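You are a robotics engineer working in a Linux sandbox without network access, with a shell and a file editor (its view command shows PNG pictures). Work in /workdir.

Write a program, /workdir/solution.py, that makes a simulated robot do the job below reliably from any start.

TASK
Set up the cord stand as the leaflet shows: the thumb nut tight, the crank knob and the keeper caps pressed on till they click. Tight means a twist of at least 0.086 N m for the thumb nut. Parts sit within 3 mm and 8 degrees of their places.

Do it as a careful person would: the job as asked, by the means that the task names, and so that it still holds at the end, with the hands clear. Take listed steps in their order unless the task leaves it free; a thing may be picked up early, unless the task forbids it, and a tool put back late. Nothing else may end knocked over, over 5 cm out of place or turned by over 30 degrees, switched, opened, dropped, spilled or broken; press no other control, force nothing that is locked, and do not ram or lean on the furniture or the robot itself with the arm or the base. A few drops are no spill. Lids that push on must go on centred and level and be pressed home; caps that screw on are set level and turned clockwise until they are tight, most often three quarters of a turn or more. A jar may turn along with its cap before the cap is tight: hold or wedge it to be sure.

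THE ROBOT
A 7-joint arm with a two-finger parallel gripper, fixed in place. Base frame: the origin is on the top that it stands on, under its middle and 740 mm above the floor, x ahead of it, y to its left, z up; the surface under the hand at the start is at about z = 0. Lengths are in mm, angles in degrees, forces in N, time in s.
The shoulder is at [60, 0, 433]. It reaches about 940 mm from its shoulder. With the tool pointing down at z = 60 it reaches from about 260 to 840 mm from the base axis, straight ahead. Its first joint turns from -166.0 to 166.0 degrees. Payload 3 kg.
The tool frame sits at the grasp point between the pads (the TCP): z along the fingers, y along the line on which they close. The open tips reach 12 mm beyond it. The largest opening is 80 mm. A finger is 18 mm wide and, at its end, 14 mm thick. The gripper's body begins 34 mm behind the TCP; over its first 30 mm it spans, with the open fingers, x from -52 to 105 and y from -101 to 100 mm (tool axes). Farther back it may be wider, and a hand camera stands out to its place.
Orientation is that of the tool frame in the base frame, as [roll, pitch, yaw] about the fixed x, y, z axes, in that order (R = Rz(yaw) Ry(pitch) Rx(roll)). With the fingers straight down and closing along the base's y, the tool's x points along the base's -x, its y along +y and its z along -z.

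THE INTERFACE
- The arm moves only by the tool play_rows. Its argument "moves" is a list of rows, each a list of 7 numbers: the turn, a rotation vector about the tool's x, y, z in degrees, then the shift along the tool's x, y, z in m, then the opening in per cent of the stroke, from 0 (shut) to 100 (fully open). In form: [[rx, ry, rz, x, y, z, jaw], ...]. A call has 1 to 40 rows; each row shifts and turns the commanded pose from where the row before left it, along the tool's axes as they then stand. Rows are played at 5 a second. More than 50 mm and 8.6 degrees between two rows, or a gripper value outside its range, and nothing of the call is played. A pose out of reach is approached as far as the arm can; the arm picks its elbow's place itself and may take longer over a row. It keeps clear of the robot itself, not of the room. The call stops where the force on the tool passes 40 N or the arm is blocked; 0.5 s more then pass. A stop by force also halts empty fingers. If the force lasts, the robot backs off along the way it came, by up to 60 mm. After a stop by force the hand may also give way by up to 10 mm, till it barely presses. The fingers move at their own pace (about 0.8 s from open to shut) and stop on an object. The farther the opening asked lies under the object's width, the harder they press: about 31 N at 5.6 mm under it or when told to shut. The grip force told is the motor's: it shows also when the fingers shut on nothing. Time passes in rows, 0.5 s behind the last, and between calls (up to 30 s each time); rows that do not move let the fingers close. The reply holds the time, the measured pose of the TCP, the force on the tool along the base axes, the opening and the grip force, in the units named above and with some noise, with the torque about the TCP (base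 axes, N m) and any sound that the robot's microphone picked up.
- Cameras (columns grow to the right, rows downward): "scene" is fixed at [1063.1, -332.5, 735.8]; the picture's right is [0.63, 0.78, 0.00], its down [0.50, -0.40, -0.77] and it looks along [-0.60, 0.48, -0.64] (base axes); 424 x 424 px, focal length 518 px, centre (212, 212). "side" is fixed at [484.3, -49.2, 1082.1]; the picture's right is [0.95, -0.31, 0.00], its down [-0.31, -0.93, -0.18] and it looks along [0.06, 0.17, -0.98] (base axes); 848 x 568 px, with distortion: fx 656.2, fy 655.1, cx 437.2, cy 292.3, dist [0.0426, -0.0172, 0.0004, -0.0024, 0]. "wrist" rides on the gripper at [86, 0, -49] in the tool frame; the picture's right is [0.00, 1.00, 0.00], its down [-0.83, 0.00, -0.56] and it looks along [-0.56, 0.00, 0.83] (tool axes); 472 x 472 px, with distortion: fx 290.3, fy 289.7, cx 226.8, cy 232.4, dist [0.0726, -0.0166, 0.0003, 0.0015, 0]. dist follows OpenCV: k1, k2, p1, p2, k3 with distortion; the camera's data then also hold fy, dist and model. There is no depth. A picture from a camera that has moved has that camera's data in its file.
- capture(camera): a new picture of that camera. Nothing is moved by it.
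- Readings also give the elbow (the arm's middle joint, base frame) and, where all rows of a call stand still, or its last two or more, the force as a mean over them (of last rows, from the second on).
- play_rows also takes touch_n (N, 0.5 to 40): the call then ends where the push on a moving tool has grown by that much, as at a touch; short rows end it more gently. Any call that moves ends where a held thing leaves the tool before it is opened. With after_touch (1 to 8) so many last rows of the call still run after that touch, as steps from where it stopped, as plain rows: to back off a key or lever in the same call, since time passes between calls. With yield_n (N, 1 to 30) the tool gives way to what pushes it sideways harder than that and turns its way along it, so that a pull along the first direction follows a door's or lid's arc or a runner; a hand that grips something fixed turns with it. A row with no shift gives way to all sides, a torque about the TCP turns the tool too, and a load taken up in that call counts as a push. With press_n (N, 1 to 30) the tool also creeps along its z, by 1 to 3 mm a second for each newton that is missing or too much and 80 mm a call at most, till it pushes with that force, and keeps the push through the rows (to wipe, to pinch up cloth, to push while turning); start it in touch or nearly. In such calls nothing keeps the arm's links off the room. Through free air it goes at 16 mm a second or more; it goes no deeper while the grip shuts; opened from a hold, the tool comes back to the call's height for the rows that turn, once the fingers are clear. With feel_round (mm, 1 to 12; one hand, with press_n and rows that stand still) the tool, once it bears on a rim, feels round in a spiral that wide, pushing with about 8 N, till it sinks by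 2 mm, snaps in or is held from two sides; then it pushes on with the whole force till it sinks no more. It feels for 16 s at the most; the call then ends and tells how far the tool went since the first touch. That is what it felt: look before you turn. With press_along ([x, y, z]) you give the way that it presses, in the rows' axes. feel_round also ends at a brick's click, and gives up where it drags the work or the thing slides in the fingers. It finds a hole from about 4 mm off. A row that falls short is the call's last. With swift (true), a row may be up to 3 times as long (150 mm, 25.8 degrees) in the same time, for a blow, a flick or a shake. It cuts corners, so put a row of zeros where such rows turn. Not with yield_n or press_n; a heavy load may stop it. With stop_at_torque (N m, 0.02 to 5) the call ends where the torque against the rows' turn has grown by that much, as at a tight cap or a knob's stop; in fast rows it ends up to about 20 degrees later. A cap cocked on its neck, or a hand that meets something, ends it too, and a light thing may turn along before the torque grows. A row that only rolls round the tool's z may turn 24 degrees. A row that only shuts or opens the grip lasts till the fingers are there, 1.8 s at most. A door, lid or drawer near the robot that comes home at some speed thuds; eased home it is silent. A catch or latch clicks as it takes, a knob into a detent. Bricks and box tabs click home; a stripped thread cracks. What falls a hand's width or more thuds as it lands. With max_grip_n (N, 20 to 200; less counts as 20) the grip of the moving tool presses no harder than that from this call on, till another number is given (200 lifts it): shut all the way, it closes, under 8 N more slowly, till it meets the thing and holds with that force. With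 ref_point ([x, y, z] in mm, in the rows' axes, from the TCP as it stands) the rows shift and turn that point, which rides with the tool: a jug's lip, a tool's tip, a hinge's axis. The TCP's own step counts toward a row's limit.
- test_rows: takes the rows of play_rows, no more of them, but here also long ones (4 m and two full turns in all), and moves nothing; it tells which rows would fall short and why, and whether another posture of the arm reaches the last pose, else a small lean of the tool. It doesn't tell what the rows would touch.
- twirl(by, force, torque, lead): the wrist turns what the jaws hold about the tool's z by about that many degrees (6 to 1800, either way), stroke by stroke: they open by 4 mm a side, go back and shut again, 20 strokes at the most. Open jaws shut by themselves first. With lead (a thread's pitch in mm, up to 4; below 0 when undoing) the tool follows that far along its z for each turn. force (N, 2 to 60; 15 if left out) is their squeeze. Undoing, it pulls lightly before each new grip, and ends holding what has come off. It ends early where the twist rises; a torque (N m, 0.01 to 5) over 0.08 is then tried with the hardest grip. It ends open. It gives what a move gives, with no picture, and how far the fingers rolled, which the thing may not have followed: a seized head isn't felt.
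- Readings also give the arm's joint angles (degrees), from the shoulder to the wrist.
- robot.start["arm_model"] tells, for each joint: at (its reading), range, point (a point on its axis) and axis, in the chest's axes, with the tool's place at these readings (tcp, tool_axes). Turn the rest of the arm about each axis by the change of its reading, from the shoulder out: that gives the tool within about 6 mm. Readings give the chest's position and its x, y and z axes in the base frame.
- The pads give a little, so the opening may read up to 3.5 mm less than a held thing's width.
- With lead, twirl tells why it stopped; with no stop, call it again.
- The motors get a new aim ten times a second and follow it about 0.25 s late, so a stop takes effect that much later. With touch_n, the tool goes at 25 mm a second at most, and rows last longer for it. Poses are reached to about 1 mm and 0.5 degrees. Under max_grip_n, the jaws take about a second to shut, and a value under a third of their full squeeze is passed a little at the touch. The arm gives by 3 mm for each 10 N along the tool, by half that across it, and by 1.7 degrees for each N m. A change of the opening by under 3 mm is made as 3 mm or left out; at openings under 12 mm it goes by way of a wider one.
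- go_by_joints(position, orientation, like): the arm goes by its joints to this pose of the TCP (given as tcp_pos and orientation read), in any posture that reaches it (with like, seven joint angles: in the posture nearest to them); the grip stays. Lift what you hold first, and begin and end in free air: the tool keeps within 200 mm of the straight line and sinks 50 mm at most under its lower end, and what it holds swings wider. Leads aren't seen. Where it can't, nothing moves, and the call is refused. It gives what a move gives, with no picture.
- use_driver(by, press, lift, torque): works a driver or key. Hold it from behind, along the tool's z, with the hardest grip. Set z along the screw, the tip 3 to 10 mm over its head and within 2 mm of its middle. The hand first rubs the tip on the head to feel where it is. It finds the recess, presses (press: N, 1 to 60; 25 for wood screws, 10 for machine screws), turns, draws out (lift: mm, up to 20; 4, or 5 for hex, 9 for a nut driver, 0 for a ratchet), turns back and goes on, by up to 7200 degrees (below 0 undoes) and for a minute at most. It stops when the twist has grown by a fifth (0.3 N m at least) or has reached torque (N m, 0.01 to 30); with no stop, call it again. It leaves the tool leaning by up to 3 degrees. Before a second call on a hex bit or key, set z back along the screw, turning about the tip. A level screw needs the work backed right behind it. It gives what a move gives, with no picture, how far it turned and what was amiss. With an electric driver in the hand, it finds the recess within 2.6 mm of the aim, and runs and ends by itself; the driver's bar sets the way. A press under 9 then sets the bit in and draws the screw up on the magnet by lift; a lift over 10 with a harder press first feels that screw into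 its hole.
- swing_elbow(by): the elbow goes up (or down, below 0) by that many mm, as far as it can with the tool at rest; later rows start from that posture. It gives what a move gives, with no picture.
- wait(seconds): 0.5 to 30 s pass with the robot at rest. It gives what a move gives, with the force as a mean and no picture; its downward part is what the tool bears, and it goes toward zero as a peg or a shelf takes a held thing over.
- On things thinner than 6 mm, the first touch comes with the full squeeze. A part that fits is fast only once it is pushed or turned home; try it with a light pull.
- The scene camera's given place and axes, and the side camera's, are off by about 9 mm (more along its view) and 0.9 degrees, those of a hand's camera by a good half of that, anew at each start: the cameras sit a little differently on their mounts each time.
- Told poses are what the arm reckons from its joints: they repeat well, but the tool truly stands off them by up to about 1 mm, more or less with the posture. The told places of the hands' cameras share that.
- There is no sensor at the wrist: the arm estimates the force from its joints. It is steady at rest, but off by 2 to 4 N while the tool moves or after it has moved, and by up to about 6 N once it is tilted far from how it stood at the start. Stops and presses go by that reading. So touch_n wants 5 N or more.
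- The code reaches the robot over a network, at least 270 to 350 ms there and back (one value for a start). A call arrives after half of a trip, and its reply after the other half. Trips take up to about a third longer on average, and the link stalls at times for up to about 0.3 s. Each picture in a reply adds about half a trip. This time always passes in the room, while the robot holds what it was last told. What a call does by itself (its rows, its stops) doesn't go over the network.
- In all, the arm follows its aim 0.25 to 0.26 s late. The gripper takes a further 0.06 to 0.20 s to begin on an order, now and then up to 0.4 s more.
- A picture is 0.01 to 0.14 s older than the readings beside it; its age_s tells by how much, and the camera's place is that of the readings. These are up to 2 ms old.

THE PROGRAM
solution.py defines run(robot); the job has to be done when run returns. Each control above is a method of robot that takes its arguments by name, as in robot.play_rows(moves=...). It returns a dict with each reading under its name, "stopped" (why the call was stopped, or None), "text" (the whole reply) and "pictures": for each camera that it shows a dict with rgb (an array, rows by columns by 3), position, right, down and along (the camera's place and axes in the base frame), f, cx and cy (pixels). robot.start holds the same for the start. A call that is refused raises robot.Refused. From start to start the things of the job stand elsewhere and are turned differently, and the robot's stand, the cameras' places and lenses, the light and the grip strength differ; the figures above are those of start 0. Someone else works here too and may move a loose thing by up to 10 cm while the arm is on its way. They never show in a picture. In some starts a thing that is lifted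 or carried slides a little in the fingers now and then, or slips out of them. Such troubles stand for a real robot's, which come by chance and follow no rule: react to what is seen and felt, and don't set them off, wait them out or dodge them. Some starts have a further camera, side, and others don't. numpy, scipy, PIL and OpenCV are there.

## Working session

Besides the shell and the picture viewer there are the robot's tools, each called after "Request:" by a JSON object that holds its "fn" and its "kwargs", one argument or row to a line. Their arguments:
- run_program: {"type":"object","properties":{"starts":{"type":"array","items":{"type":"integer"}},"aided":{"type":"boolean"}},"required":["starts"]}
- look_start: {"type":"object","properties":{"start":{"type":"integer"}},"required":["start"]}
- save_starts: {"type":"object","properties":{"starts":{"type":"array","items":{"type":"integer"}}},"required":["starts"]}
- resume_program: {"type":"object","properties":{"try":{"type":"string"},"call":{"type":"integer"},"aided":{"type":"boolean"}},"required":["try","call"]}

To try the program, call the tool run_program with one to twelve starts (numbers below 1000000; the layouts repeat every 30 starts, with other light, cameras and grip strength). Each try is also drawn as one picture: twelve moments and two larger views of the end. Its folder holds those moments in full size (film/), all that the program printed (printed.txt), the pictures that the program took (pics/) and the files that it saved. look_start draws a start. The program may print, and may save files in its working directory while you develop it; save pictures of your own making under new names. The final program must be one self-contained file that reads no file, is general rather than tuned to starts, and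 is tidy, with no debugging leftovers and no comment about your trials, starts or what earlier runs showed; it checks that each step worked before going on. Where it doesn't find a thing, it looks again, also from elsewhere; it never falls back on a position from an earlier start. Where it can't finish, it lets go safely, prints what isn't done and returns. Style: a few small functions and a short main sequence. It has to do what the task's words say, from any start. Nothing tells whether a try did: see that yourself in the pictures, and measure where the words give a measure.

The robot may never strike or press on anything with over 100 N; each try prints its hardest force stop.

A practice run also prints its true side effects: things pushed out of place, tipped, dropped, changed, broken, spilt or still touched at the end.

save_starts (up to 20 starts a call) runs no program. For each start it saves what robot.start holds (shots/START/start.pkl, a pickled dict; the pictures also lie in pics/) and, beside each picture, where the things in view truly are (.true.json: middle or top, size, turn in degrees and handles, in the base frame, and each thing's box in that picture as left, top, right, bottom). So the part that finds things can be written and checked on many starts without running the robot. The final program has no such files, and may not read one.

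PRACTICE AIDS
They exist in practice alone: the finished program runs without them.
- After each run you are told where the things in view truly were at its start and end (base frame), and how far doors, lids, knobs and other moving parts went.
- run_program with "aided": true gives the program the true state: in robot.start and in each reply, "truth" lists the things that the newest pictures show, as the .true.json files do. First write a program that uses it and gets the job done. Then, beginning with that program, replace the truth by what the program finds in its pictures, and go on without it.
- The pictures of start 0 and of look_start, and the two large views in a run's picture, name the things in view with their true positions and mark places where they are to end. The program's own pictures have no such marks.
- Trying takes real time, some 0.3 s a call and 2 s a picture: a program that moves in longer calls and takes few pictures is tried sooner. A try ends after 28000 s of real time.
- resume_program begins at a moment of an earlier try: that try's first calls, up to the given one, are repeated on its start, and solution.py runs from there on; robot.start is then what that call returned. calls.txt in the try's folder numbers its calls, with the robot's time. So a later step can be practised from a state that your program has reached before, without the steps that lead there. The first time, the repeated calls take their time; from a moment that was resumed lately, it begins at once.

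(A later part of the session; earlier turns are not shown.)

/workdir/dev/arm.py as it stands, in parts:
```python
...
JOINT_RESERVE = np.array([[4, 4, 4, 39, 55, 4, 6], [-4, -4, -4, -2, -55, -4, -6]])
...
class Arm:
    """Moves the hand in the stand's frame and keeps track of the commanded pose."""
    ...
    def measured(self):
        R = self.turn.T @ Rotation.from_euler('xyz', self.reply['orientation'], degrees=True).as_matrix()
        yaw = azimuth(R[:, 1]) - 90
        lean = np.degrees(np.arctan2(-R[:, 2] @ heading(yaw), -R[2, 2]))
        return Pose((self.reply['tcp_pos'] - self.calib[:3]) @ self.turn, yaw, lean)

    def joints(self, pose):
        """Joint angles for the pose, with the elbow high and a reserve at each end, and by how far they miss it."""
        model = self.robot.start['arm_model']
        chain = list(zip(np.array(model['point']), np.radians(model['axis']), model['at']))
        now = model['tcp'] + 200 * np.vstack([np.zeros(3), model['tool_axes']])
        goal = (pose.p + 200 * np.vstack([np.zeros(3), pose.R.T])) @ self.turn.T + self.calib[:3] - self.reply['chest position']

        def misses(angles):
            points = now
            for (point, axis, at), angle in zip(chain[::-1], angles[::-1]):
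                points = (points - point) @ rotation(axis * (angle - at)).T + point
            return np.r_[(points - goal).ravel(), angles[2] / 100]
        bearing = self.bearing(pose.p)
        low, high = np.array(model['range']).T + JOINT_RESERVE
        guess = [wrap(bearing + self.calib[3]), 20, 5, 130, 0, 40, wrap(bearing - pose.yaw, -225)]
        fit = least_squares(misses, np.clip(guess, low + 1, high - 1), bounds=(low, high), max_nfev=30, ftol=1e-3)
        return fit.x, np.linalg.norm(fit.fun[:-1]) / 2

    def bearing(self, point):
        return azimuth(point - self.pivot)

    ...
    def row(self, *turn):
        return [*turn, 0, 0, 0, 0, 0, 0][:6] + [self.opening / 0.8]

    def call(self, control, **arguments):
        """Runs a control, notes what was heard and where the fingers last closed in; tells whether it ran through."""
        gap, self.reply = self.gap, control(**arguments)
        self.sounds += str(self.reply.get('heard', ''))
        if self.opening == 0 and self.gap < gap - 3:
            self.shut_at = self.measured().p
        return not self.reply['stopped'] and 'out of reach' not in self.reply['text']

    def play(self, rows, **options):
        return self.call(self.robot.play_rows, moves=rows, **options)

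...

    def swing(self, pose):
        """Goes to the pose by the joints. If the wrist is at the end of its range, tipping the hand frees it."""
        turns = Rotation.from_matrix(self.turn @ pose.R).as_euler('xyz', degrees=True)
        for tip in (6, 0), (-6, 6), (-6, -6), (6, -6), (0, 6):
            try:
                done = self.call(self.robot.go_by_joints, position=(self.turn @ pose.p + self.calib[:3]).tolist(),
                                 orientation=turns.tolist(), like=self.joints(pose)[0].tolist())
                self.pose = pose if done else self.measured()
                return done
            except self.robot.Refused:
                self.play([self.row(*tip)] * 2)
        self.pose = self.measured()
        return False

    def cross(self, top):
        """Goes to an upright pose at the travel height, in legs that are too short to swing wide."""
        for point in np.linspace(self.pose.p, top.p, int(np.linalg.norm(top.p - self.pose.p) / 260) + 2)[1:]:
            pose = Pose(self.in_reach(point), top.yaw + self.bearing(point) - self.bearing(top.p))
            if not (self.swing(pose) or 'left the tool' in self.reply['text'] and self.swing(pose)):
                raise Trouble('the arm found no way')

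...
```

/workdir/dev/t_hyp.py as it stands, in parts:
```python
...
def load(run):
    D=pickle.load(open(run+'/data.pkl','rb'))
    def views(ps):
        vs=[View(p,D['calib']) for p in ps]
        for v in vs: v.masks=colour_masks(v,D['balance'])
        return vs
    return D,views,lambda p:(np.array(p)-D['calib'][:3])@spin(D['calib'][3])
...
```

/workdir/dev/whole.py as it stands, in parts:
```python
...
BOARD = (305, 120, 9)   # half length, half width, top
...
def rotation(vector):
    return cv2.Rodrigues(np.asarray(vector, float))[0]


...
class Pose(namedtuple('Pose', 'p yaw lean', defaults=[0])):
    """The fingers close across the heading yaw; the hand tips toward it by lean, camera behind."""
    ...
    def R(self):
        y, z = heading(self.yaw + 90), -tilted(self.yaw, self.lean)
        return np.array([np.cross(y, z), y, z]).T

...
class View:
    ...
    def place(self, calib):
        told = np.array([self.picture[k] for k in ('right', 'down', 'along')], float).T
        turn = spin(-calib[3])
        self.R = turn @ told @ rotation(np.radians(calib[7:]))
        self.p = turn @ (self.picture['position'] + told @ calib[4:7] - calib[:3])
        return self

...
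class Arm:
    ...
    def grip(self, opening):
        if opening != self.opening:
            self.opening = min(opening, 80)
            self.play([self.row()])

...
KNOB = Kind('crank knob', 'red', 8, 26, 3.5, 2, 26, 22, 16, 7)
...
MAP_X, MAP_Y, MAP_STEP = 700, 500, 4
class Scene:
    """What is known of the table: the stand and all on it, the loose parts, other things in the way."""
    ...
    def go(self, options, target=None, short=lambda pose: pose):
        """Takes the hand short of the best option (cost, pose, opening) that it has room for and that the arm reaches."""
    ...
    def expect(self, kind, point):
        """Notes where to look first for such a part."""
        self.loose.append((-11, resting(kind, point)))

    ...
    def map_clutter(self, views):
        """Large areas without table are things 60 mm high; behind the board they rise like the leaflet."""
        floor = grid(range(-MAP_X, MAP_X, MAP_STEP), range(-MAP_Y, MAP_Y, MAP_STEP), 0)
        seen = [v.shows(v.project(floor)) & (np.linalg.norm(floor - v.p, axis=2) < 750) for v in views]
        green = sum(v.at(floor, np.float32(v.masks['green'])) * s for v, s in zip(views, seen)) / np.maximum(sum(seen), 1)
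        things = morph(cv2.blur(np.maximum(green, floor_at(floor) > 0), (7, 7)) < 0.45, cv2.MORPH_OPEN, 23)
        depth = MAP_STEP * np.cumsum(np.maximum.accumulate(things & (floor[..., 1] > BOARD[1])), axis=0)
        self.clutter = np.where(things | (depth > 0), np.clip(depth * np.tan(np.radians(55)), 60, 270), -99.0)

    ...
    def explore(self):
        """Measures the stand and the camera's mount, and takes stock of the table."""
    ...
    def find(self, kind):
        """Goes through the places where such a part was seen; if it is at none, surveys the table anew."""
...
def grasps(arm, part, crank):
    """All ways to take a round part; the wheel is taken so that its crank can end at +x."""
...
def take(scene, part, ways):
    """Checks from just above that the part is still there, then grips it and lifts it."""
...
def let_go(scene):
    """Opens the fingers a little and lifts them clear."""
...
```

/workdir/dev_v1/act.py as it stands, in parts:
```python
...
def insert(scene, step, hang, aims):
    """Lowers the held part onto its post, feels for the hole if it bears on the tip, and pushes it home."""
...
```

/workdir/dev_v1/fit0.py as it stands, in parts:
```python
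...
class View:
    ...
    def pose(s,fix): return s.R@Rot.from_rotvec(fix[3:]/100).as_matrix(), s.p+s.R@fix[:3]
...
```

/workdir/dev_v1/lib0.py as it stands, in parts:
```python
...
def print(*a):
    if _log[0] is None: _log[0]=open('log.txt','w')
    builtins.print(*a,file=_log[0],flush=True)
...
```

```bash
cd /workdir/dev; python3 - <<'E'
s=open('arm.py').read()
a=s.index('    def joints(self'); b=s.index('        bearing = self.bearing(pose.p)')
s=s[:a]+'''    def tool_at(self, angles):
        """The tool's place and its axes (as rows) in the base frame at these joint angles."""
        model = self.robot.start['arm_model']
        p, axes = np.array(model['tcp']), np.array(model['tool_axes'])
        for point, axis, change in list(zip(model['point'], model['axis'], np.radians(angles - model['at'])))[::-1]:
            turn = rotation(change * np.array(axis)).T
            p, axes = (p - point) @ turn + point, axes @ turn
        return p + self.reply['chest position'], axes

    def in_base(self, pose):
        return self.turn @ pose.p + self.calib[:3], (self.turn @ pose.R).T

    def joints(self, pose):
        """Joint angles for the pose, with the elbow high and a reserve at each end, and by how far they miss it."""
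        goal, goal_axes = self.in_base(pose)

        def misses(angles):
            p, axes = self.tool_at(angles)
            return np.r_[p - goal, (p - goal + 200 * (axes - goal_axes)).ravel(), angles[2] / 100]
'''+s[b:]
s=s.replace("np.array(model['range']).T + JOINT_RESERVE","np.array(self.robot.start['arm_model']['range']).T + JOINT_RESERVE")
a=s.index('    def swing(self'); b=s.index('    def cross(self')
s=s[:a]+'''    def by_joints(self, place, like):
        """Tells whether the arm took the order to go to the place in that posture."""
        turns = Rotation.from_matrix(place[1].T).as_euler('xyz', degrees=True)
        try:
            self.call(self.robot.go_by_joints, position=place[0].tolist(), orientation=turns.tolist(), like=like.tolist())
        except self.robot.Refused:
            return False
        return True

    def swing(self, pose):
        """Goes to the pose by the joints. A flipped wrist is unwound in steps; one at its end is freed by tipping."""
        like = self.joints(pose)[0]
        for tip in (6, 0), (-6, 6), (-6, -6), (6, -6), (0, 6):
            steps = np.linspace(self.reply['joint angles'], like, 6)[1:-1]
            if self.by_joints(self.in_base(pose), like):
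                if not self.reply['stopped']:
                    self.pose = pose
                    return True
            elif not all(self.by_joints(self.tool_at(angles), angles) for angles in steps):
                self.play([self.row(*tip)] * 2)
        self.pose = self.measured()
        return False

'''+s[b:]
s=s.replace("""            if not (self.swing(pose) or 'left the tool' in self.reply['text'] and self.swing(pose)):""","""            if not self.swing(pose):""")
open('arm.py','w').write(s)
E
cat > /workdir/solution.py <<'E'
import sys,pickle; sys.path.insert(0,'/workdir/dev')
from arm import *
def run(robot):
    st=pickle.load(open('/workdir/runs/030_start7/data.pkl','rb'))['start']
    r=robot.start; robot.start.setdefault('arm_model',st['arm_model'])
    arm=Arm(robot); arm.opening=0
    bj=arm.by_joints
    def f(pl,like): r=bj(pl,like); print(r,np.round(like),arm.reply['joint angles'],arm.reply['tcp_pos'],arm.reply['time']); return r
    arm.by_joints=f
    print(arm.swing(Pose(np.array([500,0,180.]),arm.pose.yaw)))
E
```

```text
(no output)
```

Request:
{"fn": "resume_program", "kwargs": {
  "try": "030_start7",
  "call": 299,
  "aided": true
}}

```text
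start 7: the program ran to its end; ended at 471 s after 6 calls; force stops 0; side effects: cs disc1 is still touched; picture: runs/033_start7/film.png
truly, at the start (base frame, mm): cord spool middle [737.0, 269.0, 37.0], turned -135.0 degrees; guide eye middle [689.0, 308.0, 33.0], turned -45.0 degrees; tension disc middle [376.0, 2.0, 19.0], turned -135.0 degrees; cord spool middle [692.0, 198.0, 37.0], turned -135.0 degrees; guide eye middle [640.0, 258.0, 33.0], turned -45.0 degrees; tension disc middle [337.0, -37.0, 19.0], turned -135.0 degrees; tension spring middle [266.0, -80.0, 5.0], turned -45.0 degrees; measuring wheel middle [415.0, -80.0, 21.0], turned -135.0 degrees; pinch roller middle [180.0, 30.0, 7.0], turned -17.0 degrees; thumb nut middle [479.0, 257.0, 10.0], turned 0.0 degrees; crank knob middle [218.0, -43.0, 8.0], turned -176.0 degrees; keeper cap middle [670.0, 500.0, 8.0], turned -170.0 degrees; keeper cap middle [683.0, 397.0, 8.0], turned 13.0 degrees; keeper cap middle [383.0, 143.0, 17.0], turned -116.0 degrees
truly, at the end (base frame, mm): cord spool middle [737.0, 269.0, 37.0], turned -135.0 degrees; guide eye middle [566.0, 121.0, 47.0], turned 45.0 degrees; tension disc middle [515.0, 112.0, 52.0], turned -105.0 degrees; cord spool middle [692.0, 198.0, 37.0], turned -135.0 degrees; guide eye middle [524.0, 163.0, 47.0], turned 45.0 degrees; tension disc middle [500.0, 0.0, 170.0], turned -135.0 degrees; measuring wheel middle [415.0, -80.0, 21.0], turned -135.0 degrees; pinch roller middle [180.0, 30.0, 7.0], turned -17.0 degrees; thumb nut middle [479.0, 257.0, 10.0], turned 0.0 degrees; crank knob middle [218.0, -43.0, 8.0], turned -176.0 degrees; keeper cap middle [670.0, 500.0, 8.0], turned -170.0 degrees; keeper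 cap middle [683.0, 397.0, 8.0], turned 13.0 degrees; keeper cap middle [383.0, 143.0, 17.0], turned -116.0 degrees; cord stand base middle [516.0, 113.0, 51.0], turned -135.0 degrees; cord stand parts board middle [516.0, 113.0, 10.0], turned -135.0 degrees; cord stand leaflet middle [776.0, -30.0, 133.0], turned -135.0 degrees
False [  0.  13.   0. 148.  -0.  19. -60.] [35.1, 31.0, -54.0, 139.8, -127.7, -31.8, 57.7] [396.5, -45.6, 172.4] 461.9
True [  28.   27.  -43.  142. -102.  -22.   34.] [27.9, 27.4, -43.0, 141.3, -102.8, -21.8, 34.6] [467.9, -10.9, 160.0] 463.9
True [ 21.  24. -32. 143. -77. -11.  11.] [20.8, 23.8, -32.3, 142.5, -79.6, -11.6, 13.3] [520.8, -4.4, 165.8] 465.6
True [ 14.  20. -22. 145. -51.  -1. -13.] [13.7, 19.9, -21.3, 144.9, -51.4, -1.1, -12.6] [541.7, -14.2, 173.8] 467.2
True [  7.  16. -11. 147. -26.   9. -36.] [6.6, 16.2, -10.5, 146.7, -25.8, 8.8, -36.4] [531.3, -17.7, 177.5] 468.8
True [  0.  13.   0. 148.  -0.  19. -60.] [-1.0, 12.5, 0.8, 148.5, -0.5, 19.0, -59.4] [499.9, -0.3, 179.9] 470.5
True
```

```bash
cd /workdir/dev; python3 - <<'E'
s=open('arm.py').read()
s=s.replace('''                if not self.reply['stopped']:
                    self.pose = pose
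                    return True
''','''                if 'left the tool' not in self.reply['text']:
                    self.pose = self.measured() if self.reply['stopped'] else pose
                    return not self.reply['stopped']
''')
open('arm.py','w').write(s)
s=open('scene.py').read()
s=s.replace("things & (floor[..., 1] > BOARD[1])), axis=0)","things & behind), axis=0)")
s=s.replace("        depth = MAP_STEP *","        behind = (floor[..., 1] > BOARD[1]) & (abs(floor[..., 0]) < BOARD[0])\n        depth = MAP_STEP *")
open('scene.py','w').write(s)
E
python3 mk.py dev; cat > /workdir/solution.py <<'E'
import sys; sys.path.insert(0,'/workdir/dev')
from whole import *
np.set_printoptions(precision=0,suppress=True)
def run(robot):
    sc=Scene(robot); sc.explore(); arm=sc.arm
    loc=lambda p:(np.array(p)-arm.calib[:3])@arm.turn
    def where():
        T=[t for t in robot.capture(camera='scene').get('truth',[])+robot.capture(camera='wrist').get('truth',[]) if t['name'].endswith('knob')]
        return (loc(T[0]['centre']),T[0].get('tilt')) if T else (None,None)
    for h,v in (20,0),(20,0),(50,0),(5,60),(50,0),(5,120),(100,0),(100,0):
        part,_=sc.find(KNOB)
        g=take(sc,part,[w for w in grasps(arm,part,0) if w.pose.lean==0 and w.lay==0 and w.width==16])
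        pose=sc.go([(0,Pose(np.array([-20,-260,g.height+h]),90),28)])[1]
        step=pose.R.T@[v/5000,0,0]
        rows=[[0,0,0,*step.tolist(),0]]*3+[[0,0,0,*step.tolist(),100]]*1+[[0,0,0,*step.tolist(),100]]*2
        if v: arm.play(rows); arm.opening=80; arm.pose=arm.measured()
        else: arm.grip(24)
        at=arm.pose.p.copy(); sc.held=None; let_go(sc); a=where(); robot.wait(seconds=4); b=where()
        print(h,v,at,a,b)
        if b[0] is None or b[0][2]<0: return
        sc.expect(KNOB,b[0])
E
```

```text
undefined: set() lines 1197 longest 126
eye [(0, 0, 0, 44, 8), (51, 50, -40, 40, 18), (44, 45, -37, 45, 8)]
```

Request:
{"fn": "run_program", "kwargs": {
  "starts": [23],
  "aided": true
}}

```text
start 23: the program crashed; ended at 137 s after 102 calls; force stops 0; side effects: none; picture: runs/034_start23/film.png
truly, at the start (base frame, mm): cord spool middle [360.0, -171.0, 37.0], turned -125.0 degrees; guide eye middle [270.0, -195.0, 33.0], turned 0.0 degrees; tension disc middle [265.0, -633.0, 19.0], turned -90.0 degrees; cord spool middle [350.0, -271.0, 37.0], turned -90.0 degrees; guide eye middle [270.0, -265.0, 33.0], turned 0.0 degrees; tension disc middle [265.0, -688.0, 19.0], turned -90.0 degrees; tension spring middle [155.0, -766.0, 5.0], turned -51.0 degrees; measuring wheel middle [350.0, -663.0, 21.0], turned -90.0 degrees; pinch roller middle [156.0, -697.0, 12.0], turned 171.0 degrees; thumb nut middle [100.0, -608.0, 7.0], turned 133.0 degrees; crank knob middle [108.0, -661.0, 8.0], turned -138.0 degrees; keeper cap middle [102.0, -173.0, 8.0], turned -1.0 degrees; keeper cap middle [231.0, -162.0, 17.0], turned -118.0 degrees; keeper cap middle [71.0, -425.0, 8.0], turned -159.0 degrees; cord stand base middle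 [285.0, -455.0, 51.0], turned -90.0 degrees; cord stand parts board middle [285.0, -455.0, 10.0], turned -90.0 degrees
truly, at the end (base frame, mm): cord spool middle [360.0, -171.0, 37.0], turned -125.0 degrees; guide eye middle [270.0, -195.0, 33.0], turned 0.0 degrees; tension disc middle [265.0, -633.0, 19.0], turned -90.0 degrees; cord spool middle [350.0, -271.0, 37.0], turned -90.0 degrees; guide eye middle [270.0, -265.0, 33.0], turned 0.0 degrees; tension disc middle [265.0, -688.0, 19.0], turned -90.0 degrees; tension spring middle [155.0, -766.0, 5.0], turned -51.0 degrees; measuring wheel middle [350.0, -663.0, 21.0], turned -90.0 degrees; pinch roller middle [156.0, -697.0, 12.0], turned 171.0 degrees; thumb nut middle [100.0, -608.0, 7.0], turned 133.0 degrees; crank knob middle [108.0, -661.0, 8.0], turned -138.0 degrees; keeper cap middle [102.0, -173.0, 8.0], turned -1.0 degrees; keeper cap middle [231.0, -162.0, 17.0], turned -118.0 degrees; keeper cap middle [71.0, -425.0, 8.0], turned -159.0 degrees; cord stand base middle [285.0, -455.0, 51.0], turned -90.0 degrees; cord stand parts board middle [285.0, -455.0, 10.0], turned -90.0 degrees
Traceback (most recent call last):
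  File "solution.py", line 12, in run
    g=take(sc,part,[w for w in grasps(arm,part,0) if w.pose.lean==0 and w.lay==0 and w.width==16])
  File "/workdir/dev/whole.py", line 1018, in take
    grasp = scene.go(ways, part, short=lambda pose: pose.backed(45))
  File "/workdir/dev/whole.py", line 796, in go
    raise Trouble('the hand has no room or does not reach there')
whole.Trouble: the hand has no room or does not reach there
```

```bash
cd /workdir/dev; wc -l *.py; cat base.py
```

```text
   288 act.py
   207 arm.py
   247 base.py
   325 base_old.py
    37 collect.py
     8 data.py
   110 debug.py
    44 fit0.py
    70 lib0.py
    19 m1.py
    15 m2.py
    36 m3.py
    22 mk.py
    16 mont.py
    14 near.py
    22 ortho.py
   177 scene.py
    16 slips.py
    26 spy.py
    12 t1.py
    11 t_board.py
    23 t_drop.py
    10 t_drop2.py
    29 t_eye.py
    14 t_eye2.py
     8 t_eye3.py
    36 t_feas.py
    40 t_fit.py
    11 t_fk.py
     7 t_fp.py
    23 t_hyp.py
    17 t_note.py
    31 t_probe.py
    19 t_reg.py
    22 t_sight.py
    17 t_slide.py
    32 t_why.py
    10 t_why2.py
     4 t_why3.py
    27 truth.py
   278 vis.py
   180 vis_old.py
  1197 whole.py
  3757 total
"""Sets up the cord stand in the order of its leaflet.

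Lengths are in mm and angles in degrees. Once the stand is found, all places are in its frame:
the origin is on the table under its middle, x runs along the board, y toward the leaflet.
"""
import heapq
from collections import namedtuple
from functools import cache
from itertools import product

import cv2
import numpy as np
from scipy.optimize import least_squares
from scipy.spatial.transform import Rotation

UP = np.array([0.0, 0.0, 1.0])
BOARD = (305, 120, 9)   # half length, half width, top
PLATE = (132, 75, 21)

# What stands on the plate and the board, as upright cylinders.
Post = namedtuple('Post', 'x y radius top')
STUD, AXLE, ROLLER_PIN = Post(2, 0, 3, 93), Post(80, 20, 4, 84), Post(80, -34, 3, 67)
SPINDLES = [Post(-98, 38, 4, 91), Post(-98, -38, 4, 91)]
SOCKETS = [Post(-40, 30, 14, 37), Post(-40, -30, 14, 37)]
PEDESTALS = [post._replace(radius=11, top=49) for post in (STUD, AXLE, ROLLER_PIN)]
EYE_HOLDERS = [Post(-190, -15, 14, 21), Post(-260, -15, 14, 21)]
DISC_RAILS = [Post(178, -20, 17, 16), Post(233, -20, 17, 16)]


class Trouble(Exception):
    """A step did not go as planned."""


# ---------------------------------------------------------------- geometry

def unit(v):
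    return np.asarray(v, float) / (np.linalg.norm(v) + 1e-12)


def heading(yaw):
    return np.array([np.cos(np.radians(yaw)), np.sin(np.radians(yaw)), 0.0])


def azimuth(v):
    return np.degrees(np.arctan2(v[1], v[0]))


def wrap(angle, low=-180):
    return (angle - low) % 360 + low


def spin(yaw):
    return np.array([heading(yaw), heading(yaw + 90), UP]).T


def rotation(vector):
    return cv2.Rodrigues(np.asarray(vector, float))[0]


def tilted(yaw, tilt):
    """The upright direction, tipped toward the heading yaw."""
    return heading(yaw) * np.sin(np.radians(tilt)) + UP * np.cos(np.radians(tilt))


class Pose(namedtuple('Pose', 'p yaw lean', defaults=[0])):
    """The fingers close across the heading yaw; the hand tips toward it by lean, camera behind."""

    @property
    def R(self):
        y, z = heading(self.yaw + 90), -tilted(self.yaw, self.lean)
        return np.array([np.cross(y, z), y, z]).T

    def raised(self, distance):
        return self._replace(p=self.p + distance * UP)

    def backed(self, distance):
        return self._replace(p=self.p + distance * tilted(self.yaw, self.lean))


# ---------------------------------------------------------------- pictures

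class View:
    """A picture with its camera. calib: the stand's x, y, z, yaw and six errors of the camera mount."""

    def __init__(self, picture, calib):
        self.picture = picture
        self.log = np.log(cv2.GaussianBlur(picture['rgb'].astype(np.float32), (0, 0), 0.7) + 4)
        self.focal = np.array([picture['f'], picture.get('fy', picture['f'])])
        self.middle = np.array([picture['cx'], picture['cy']])
        self.dist = np.array(picture.get('dist', np.zeros(5)), float)
        self.place(calib)

    def place(self, calib):
        told = np.array([self.picture[k] for k in ('right', 'down', 'along')], float).T
        turn = spin(-calib[3])
        self.R = turn @ told @ rotation(np.radians(calib[7:]))
        self.p = turn @ (self.picture['position'] + told @ calib[4:7] - calib[:3])
        return self

    def project(self, points):
        d = (points - self.p) @ self.R
        depth = np.maximum(d[..., 2], 1)
        x, y = d[..., 0] / depth, d[..., 1] / depth
        k1, k2, p1, p2, _ = self.dist
        r2 = np.minimum(x * x + y * y, 2.5)
        gain = 1 + k1 * r2 + k2 * r2 * r2
        bent = [x * gain + 2 * p1 * x * y + p2 * (r2 + 2 * x * x), y * gain + p1 * (r2 + 2 * y * y) + 2 * p2 * x * y]
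        return np.stack(bent, -1) * self.focal + self.middle

    def hit(self, pixels, z):
        """Where the rays through the pixels meet the height z."""
        flat = (np.asarray(pixels, float) - self.middle) / self.focal
        xy = cv2.undistortPoints(flat.reshape(-1, 1, 2), np.eye(3), self.dist).reshape(-1, 2)
        rays = np.c_[xy, np.ones(len(xy))] @ self.R.T
        return (self.p + rays * (z - self.p[2]) / np.minimum(rays[:, 2:], -0.01)).reshape(*flat.shape[:-1], 3)

    def shows(self, pixels, margin=4):
        """Whether the pixels lie in the picture and clear of the open fingers."""
        u, v = pixels[..., 0], pixels[..., 1]
        rows, cols = self.log.shape[:2]
        inside = (u > margin) & (u < cols - margin) & (v > margin) & (v < rows - margin)
        fingers = (v > 300 - margin) & (abs(u - 229) > 108 - margin) & ('dist' in self.picture)
        return inside & ~fingers

    def at(self, points, image=None):
        return sample(self.log if image is None else image, self.project(points))


def sample(image, pixels):
    q = np.atleast_2d(pixels[..., 0]).astype(np.float32), np.atleast_2d(pixels[..., 1]).astype(np.float32)
    values = cv2.remap(image, *q, cv2.INTER_LINEAR, borderMode=cv2.BORDER_REPLICATE)
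    return values.reshape(pixels.shape[:-1] + image.shape[2:])


def grid(xs, ys, z):
    x, y = np.meshgrid(xs, ys)
    return np.dstack([x, y, np.full(x.shape, float(z))])


def line(a, b, n):
    """Edge samples, each a point and the edge's direction."""
    a, b = np.array(a, float), np.array(b, float)
    return np.c_[a + (b - a) * (np.arange(n)[:, None] + 0.5) / n, np.tile(unit(b - a), (n, 1))]


def rectangle(x, y, hx, hy, z, n):
    corners = [(x - hx, y - hy, z), (x + hx, y - hy, z), (x + hx, y + hy, z), (x - hx, y + hy, z)]
    return [line(corners[i - 1], corners[i], n) for i in range(4)]


def circle(centre, axis, radius, n):
    a = unit(np.cross(axis, [0.31, 0.83, 0.46]))
    b, angles = np.cross(axis, a), np.arange(n)[:, None] * 2 * np.pi / n
    return np.hstack([centre + radius * (a * np.cos(angles) + b * np.sin(angles)), b * np.cos(angles) - a * np.sin(angles)])


def flanks(foot, top, radius, eye, n):
    """The two straight outlines of a cylinder, seen from eye."""
    axis = unit(np.subtract(top, foot))
    toward = eye - foot - axis * np.dot(eye - foot, axis)
    c = min(radius / np.linalg.norm(toward), 1)
    offsets = [radius * (unit(toward) * c + side * np.cross(axis, unit(toward)) * np.sqrt(1 - c * c)) for side in (1, -1)]
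    return [line(foot + o, top + o, n) for o in offsets]


def snap(view, edges, reach, strength):
    """The strongest edge in the picture near each sample: its pixel, its normal, whether there is one."""
    at = view.project(edges[:, :3])
    along = view.project(edges[:, :3] + 0.1 * edges[:, 3:]) - at
    along /= np.linalg.norm(along, axis=1)[:, None] + 1e-9
    normal = np.c_[-along[:, 1], along[:, 0]]
    steps = np.arange(-reach - 1, reach + 1.01, 0.5)
    across = at[:, None] + normal[:, None] * steps[:, None]
    profile = sum(sample(view.log, across + k * along[:, None]) for k in (-1.5, 0, 1.5)) / 3
    slope = strength(profile)
    best = np.argmax(slope[:, 1:-1], 1) + 1
    a, b, c = (slope[np.arange(len(best)), best + k] for k in (-1, 0, 1))
    shift = steps[best + 1] + 0.25 * (a - c) / np.minimum(a - 2 * b + c, -1e-6)
    return at + normal * shift[:, None], normal, (b >= a) & (b >= c) & (b > 0.05) & view.shows(at)


def any_edge(profile):
    """The strength of an edge, with changes of hue counting more than those of light."""
    colour = np.exp(profile)
    change = (colour[:, 2:] - colour[:, :-2]) / colour.mean(1, keepdims=True)
    grey = change.mean(2, keepdims=True)
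    return np.linalg.norm(np.concatenate([grey, 2.5 * (change - grey)], 2), axis=2)


def wood_edge(profile):
    return abs((profile[:, 2:] - profile[:, :-2]) @ [1, -1, 0])


# ---------------------------------------------------------------- the stand

def find_board(view):
    """The board's rough place in the base frame, as (match, x, y, yaw); the yaw may be half a turn off."""
    xs, ys = np.arange(-600, 1000, 6), np.arange(-1000, 1000, 6)
    pixels = view.project(grid(xs, ys, BOARD[2]))
    colour, seen = sample(view.log, pixels), view.shows(pixels)
    warmth = np.clip(colour[..., 0] - colour[..., 1], -0.3, 0.3) * seen
    best = (0, 0, 0, 0)
    for yaw in range(0, 180, 3):
        x, y, _ = np.moveaxis(abs(grid(*[np.arange(-390, 391, 6)] * 2, 0) @ spin(yaw)), -1, 0)
        wood = (x < BOARD[0]) & (y < BOARD[1]) & ~((x < PLATE[0]) & (y < PLATE[1]))
        green = (x < BOARD[0] + 35) & (y < BOARD[1] + 35) & ~wood
        match = cv2.filter2D(warmth, -1, np.float32(wood / wood.sum() - green / green.sum()), borderType=0)
        row, col = np.unravel_index(np.argmax(match), match.shape)
        best = max(best, (match[row, col], xs[col], ys[row], yaw))
    return best


def stand_edges(eye, fine):
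    """The edges of the bare stand that show as outlines from eye."""
    edges = rectangle(0, 0, PLATE[0] - 0.2, PLATE[1] - 0.2, PLATE[2], 30) + rectangle(0, 0, *BOARD[:2], BOARD[2] - 1, 30)
    edges = [e for e in edges if np.cross(e[0, 3:], eye - e[0, :3])[2] > 10]
    if fine:
        for x, y, radius, top in [STUD, AXLE, ROLLER_PIN] + SPINDLES:
            tip = np.array([x, y, top], float)
            edges += flanks(tip - 14 * UP, tip - 2 * UP, radius, eye, 8) + [circle(tip, UP, radius - 1, 10)]
        for x, y, _, _ in SOCKETS:
            edges += rectangle(x, y, 9.85, 9.85, 37, 5) + rectangle(x, y, 4.35, 4.35, 37, 3)
    return np.vstack(edges)


def fit_stand(views, calib, reaches):
    """Refines the calibration on the stand's edges; also gives the share of them that were found."""
    spread = np.array([50, 50, 0.02, 5, 6, 6, 6, 0.6, 0.6, 0.6])
    for reach in reaches:
        edges = [stand_edges(v.place(calib).p, reach < 6) for v in views]
        found = [snap(v, e, reach, any_edge if reach < 6 else wood_edge) for v, e in zip(views, edges)]

        def misses(c):
            return np.concatenate([((v.place(c).project(e[:, :3]) - at) * normal).sum(1)[ok]
                                   for v, e, (at, normal, ok) in zip(views, edges, found)]
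                                  + [(c - np.r_[calib[:2], 0, calib[3], np.zeros(6)]) / spread])
        fit = least_squares(misses, calib, loss='cauchy', f_scale=reach / 4, max_nfev=8)
        calib = fit.x
    shown = sum(v.shows(v.place(calib).project(e[:, :3])).sum() for v, e in zip(views, edges))
    return calib, (abs(fit.fun) < 1).sum() / max(shown, 100)


def lettering(views):
    """How much more white lettering lies on the plate's front strip than on its back strip."""
    strip = grid(np.arange(-30, 50), np.arange(-66, -53), PLATE[2])
    return sum(np.sign(side[0]) * v.at(strip * side)[..., 0].std()
               for v in views for side in ([1, 1, 1], [-1, -1, 1]))
```

```bash
cd /workdir/dev; cat arm.py
```

```text
from base import *

# ---------------------------------------------------------------- the arm

CAMERA, SIGHT = np.array([86, 0, -49]), np.array([-0.56, 0, 0.83])   # in the tool frame
TRAVEL_HEIGHT = 170
LEANS = range(-35, 51, 5)   # the hand's body stays off the table at these
JOINT_RESERVE = np.array([[4, 4, 4, 39, 55, 4, 6], [-4, -4, -4, -2, -55, -4, -6]])


def block(*spans, step=6.5):
    """Points on a box, given by its spans along x, y and z, without those of its inside and its back."""
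    points = np.stack(np.meshgrid(*[np.linspace(a, b, int(abs(b - a) / step) + 2) for a, b in spans]), -1)
    shell = np.ones(points.shape[:3], bool)
    shell[1:-1, 1:-1, 1:] = False
    return points[shell]


@cache
def hand_points(opening):
    """Points on the outside of the fingers, the gripper's body, the camera with its mount, and the wrist."""
    pad = opening / 2
    finger = np.vstack([block((-9, 9), (pad, pad + 14), (12, -6)), block((-11, 11), (pad, pad + 24), (-14, -26))])
    return np.vstack([finger, finger * [1, -1, 1],
                      block((-15, 15), (-97, 97), (-34, -35)), block((-20, 20), (-101, 101), (-38, -54)),
                      block((-26, 26), (-102, 102), (-62, -68)), block((-32, 32), (-102, 102), (-75, -95), step=20),
                      block((-52, -20), (-28, 28), (-45, -70)), block((74, 106), (-20, 20), (-53, -70)),
                      block((-53, 106), (-45, 45), (-72, -95), step=12), block((-60, 60), (-60, 60), (-130, -250), step=45)])


def viewpoint(target, yaw, lean, height):
    """The pose with the fingers at this height from which the wrist camera looks straight at the target."""
    R = Pose(target, yaw, lean).R
    eye, sight = R @ CAMERA, R @ SIGHT
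    return Pose(target - eye + sight * (height + eye[2] - target[2]) / sight[2], yaw, lean)


class Arm:
    """Moves the hand in the stand's frame and keeps track of the commanded pose."""

    def __init__(self, robot):
        self.robot, self.reply = robot, robot.start
        self.opening, self.travel_height = 80, TRAVEL_HEIGHT
        self.sounds, self.shut_at = '', None
        self.set_calib(np.zeros(10))

    def set_calib(self, calib):
        self.calib, self.turn = np.array(calib, float), spin(calib[3])
        self.pivot = ([60, 0, 0] - self.calib[:3]) @ self.turn
        self.pose = self.measured()

    def measured(self):
        R = self.turn.T @ Rotation.from_euler('xyz', self.reply['orientation'], degrees=True).as_matrix()
        yaw = azimuth(R[:, 1]) - 90
        lean = np.degrees(np.arctan2(-R[:, 2] @ heading(yaw), -R[2, 2]))
        return Pose((self.reply['tcp_pos'] - self.calib[:3]) @ self.turn, yaw, lean)

    def tool_at(self, angles):
        """The tool's place and its axes (as rows) in the base frame at these joint angles."""
        model = self.robot.start['arm_model']
        p, axes = np.array(model['tcp']), np.array(model['tool_axes'])
        for point, axis, change in list(zip(model['point'], model['axis'], np.radians(angles - model['at'])))[::-1]:
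            turn = rotation(change * np.array(axis)).T
            p, axes = (p - point) @ turn + point, axes @ turn
        return p + self.reply['chest position'], axes

    def in_base(self, pose):
        return self.turn @ pose.p + self.calib[:3], (self.turn @ pose.R).T

    def joints(self, pose):
        """Joint angles for the pose, with the elbow high and a reserve at each end, and by how far they miss it."""
        goal, goal_axes = self.in_base(pose)

        def misses(angles):
            p, axes = self.tool_at(angles)
            return np.r_[p - goal, (p - goal + 200 * (axes - goal_axes)).ravel(), angles[2] / 100]
        bearing = self.bearing(pose.p)
        low, high = np.array(self.robot.start['arm_model']['range']).T + JOINT_RESERVE
        guess = [wrap(bearing + self.calib[3]), 20, 5, 130, 0, 40, wrap(bearing - pose.yaw, -225)]
        fit = least_squares(misses, np.clip(guess, low + 1, high - 1), bounds=(low, high), max_nfev=30, ftol=1e-3)
        return fit.x, np.linalg.norm(fit.fun[:-1]) / 2

    def bearing(self, point):
        return azimuth(point - self.pivot)

    def distance(self, points):
        return np.linalg.norm((points - self.pivot)[..., :2], axis=-1)

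    def in_reach(self, point):
        """The nearest point over which the upright hand moves with ease."""
        return self.pivot + np.clip(self.distance(point), 340, 720) * heading(self.bearing(point)) + point[2] * UP

    def way_up(self, pose):
        """The poses from this one to an upright one at the travel height, in easy reach and off the leaflet."""
        x, y, z = pose.p
        top = self.in_reach(np.array([x, y if z > 280 else min(y, 110), max(z, self.travel_height)]))
        return [pose.raised(min(top[2] - z, max(0.6 * self.distance(pose.p) - 90, 10), 90)), Pose(top, pose.yaw)]

    def strain(self, pose):
        """What it costs the arm to get to the pose: a hand near its own base, a swung elbow, a wound or bent wrist."""
        near = self.distance(pose.p + hand_points(40) @ pose.R.T).min()
        if near < 85 or abs(wrap(self.bearing(pose.p) - pose.yaw + 45)) > 155:
            return np.inf
        q, miss = self.joints(pose)
        excess = np.maximum([150 - near, abs(q[2]) - 15, abs(q[6] + 45) - 110, -q[5]], 0)
        return 4 * miss + excess @ [0.5, 0.5, 0.125, 0.5] if miss < 25 else np.inf

    def rows(self, poses, step):
        rows, last = [], self.pose
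        for pose in poses:
            turn = Rotation.from_matrix(last.R.T @ pose.R).as_rotvec()
            n = int(np.ceil(max(np.linalg.norm(pose.p - last.p) / step, np.degrees(np.linalg.norm(turn)) / 8)))
            for i in range(n):
                shift = (pose.p - last.p) @ last.R @ rotation(turn * i / n) / n
                rows.append([*np.degrees(turn / n).tolist(), *(shift / 1000).tolist(), self.opening / 0.8])
            last = pose
        return rows

    def row(self, *turn):
        return [*turn, 0, 0, 0, 0, 0, 0][:6] + [self.opening / 0.8]

    def call(self, control, **arguments):
        """Runs a control, notes what was heard and where the fingers last closed in; tells whether it ran through."""
        gap, self.reply = self.gap, control(**arguments)
        self.sounds += str(self.reply.get('heard', ''))
        if self.opening == 0 and self.gap < gap - 3:
            self.shut_at = self.measured().p
        return not self.reply['stopped'] and 'out of reach' not in self.reply['text']

    def play(self, rows, **options):
        return self.call(self.robot.play_rows, moves=rows, **options)

    def move(self, *poses, step=30, **options):
        """Moves straight through the poses; tells whether it got to the last one."""
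        rows = self.rows(poses, step)
        played = all(self.play(rows[first:first + 40], **options) for first in range(0, len(rows), 40))
        arrived = np.linalg.norm(self.measured().p - poses[-1].p) < 2.5
        self.pose = poses[-1] if played and arrived else self.measured()
        return arrived

    def rise(self):
        """Goes up to the travel height; where the arm's own body is in the way, it goes outward first."""
        via, top = self.way_up(self.pose)
        for outward in 0, 10, 20, 30, 30:
            if self.move(via, top) or self.pose.p[2] > self.travel_height - 15:
                return
            via = self.pose._replace(p=self.pose.p + outward * heading(self.bearing(self.pose.p)))
        raise Trouble('the arm does not get up')

    def by_joints(self, place, like):
        """Tells whether the arm took the order to go to the place in that posture."""
        turns = Rotation.from_matrix(place[1].T).as_euler('xyz', degrees=True)
        try:
            self.call(self.robot.go_by_joints, position=place[0].tolist(), orientation=turns.tolist(), like=like.tolist())
        except self.robot.Refused:
            return False
        return True

    def swing(self, pose):
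        """Goes to the pose by the joints. A flipped wrist is unwound in steps; one at its end is freed by tipping."""
        like = self.joints(pose)[0]
        for tip in (6, 0), (-6, 6), (-6, -6), (6, -6), (0, 6):
            steps = np.linspace(self.reply['joint angles'], like, 6)[1:-1]
            if self.by_joints(self.in_base(pose), like):
                if 'left the tool' not in self.reply['text']:
                    self.pose = self.measured() if self.reply['stopped'] else pose
                    return not self.reply['stopped']
            elif not all(self.by_joints(self.tool_at(angles), angles) for angles in steps):
                self.play([self.row(*tip)] * 2)
        self.pose = self.measured()
        return False

    def cross(self, top):
        """Goes to an upright pose at the travel height, in legs that are too short to swing wide."""
        for point in np.linspace(self.pose.p, top.p, int(np.linalg.norm(top.p - self.pose.p) / 260) + 2)[1:]:
            pose = Pose(self.in_reach(point), top.yaw + self.bearing(point) - self.bearing(top.p))
            if not self.swing(pose):
                raise Trouble('the arm found no way')

    def travel(self, goal, last, opening):
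        """Goes up, across and down to the goal, unless the way there, on to the last pose or back would fall short."""
        self.rise()
        hover, top = self.way_up(goal)
        self.cross(top)
        if self.opening > 0:
            self.grip(opening)
        round_trip = self.rows([hover, goal, last, *self.way_up(last)], 50)
        return 'would fall short' not in self.robot.test_rows(moves=round_trip[:40]) and self.move(hover, goal)

    def grip(self, opening):
        if opening != self.opening:
            self.opening = min(opening, 80)
            self.play([self.row()])

    @property
    def gap(self):
        return self.reply['finger_gap']

    def holds(self, width):
        return self.opening == 0 and abs(self.gap + 1 - width) < 2.5

    def press(self, force, **options):
        self.play([self.row()] * 10, press_n=force, press_along=(-UP @ self.pose.R).tolist(), **options)
        self.pose = self.measured()

    def look(self):
        return View(self.robot.capture(camera='wrist')['pictures']['wrist'], self.calib)
```

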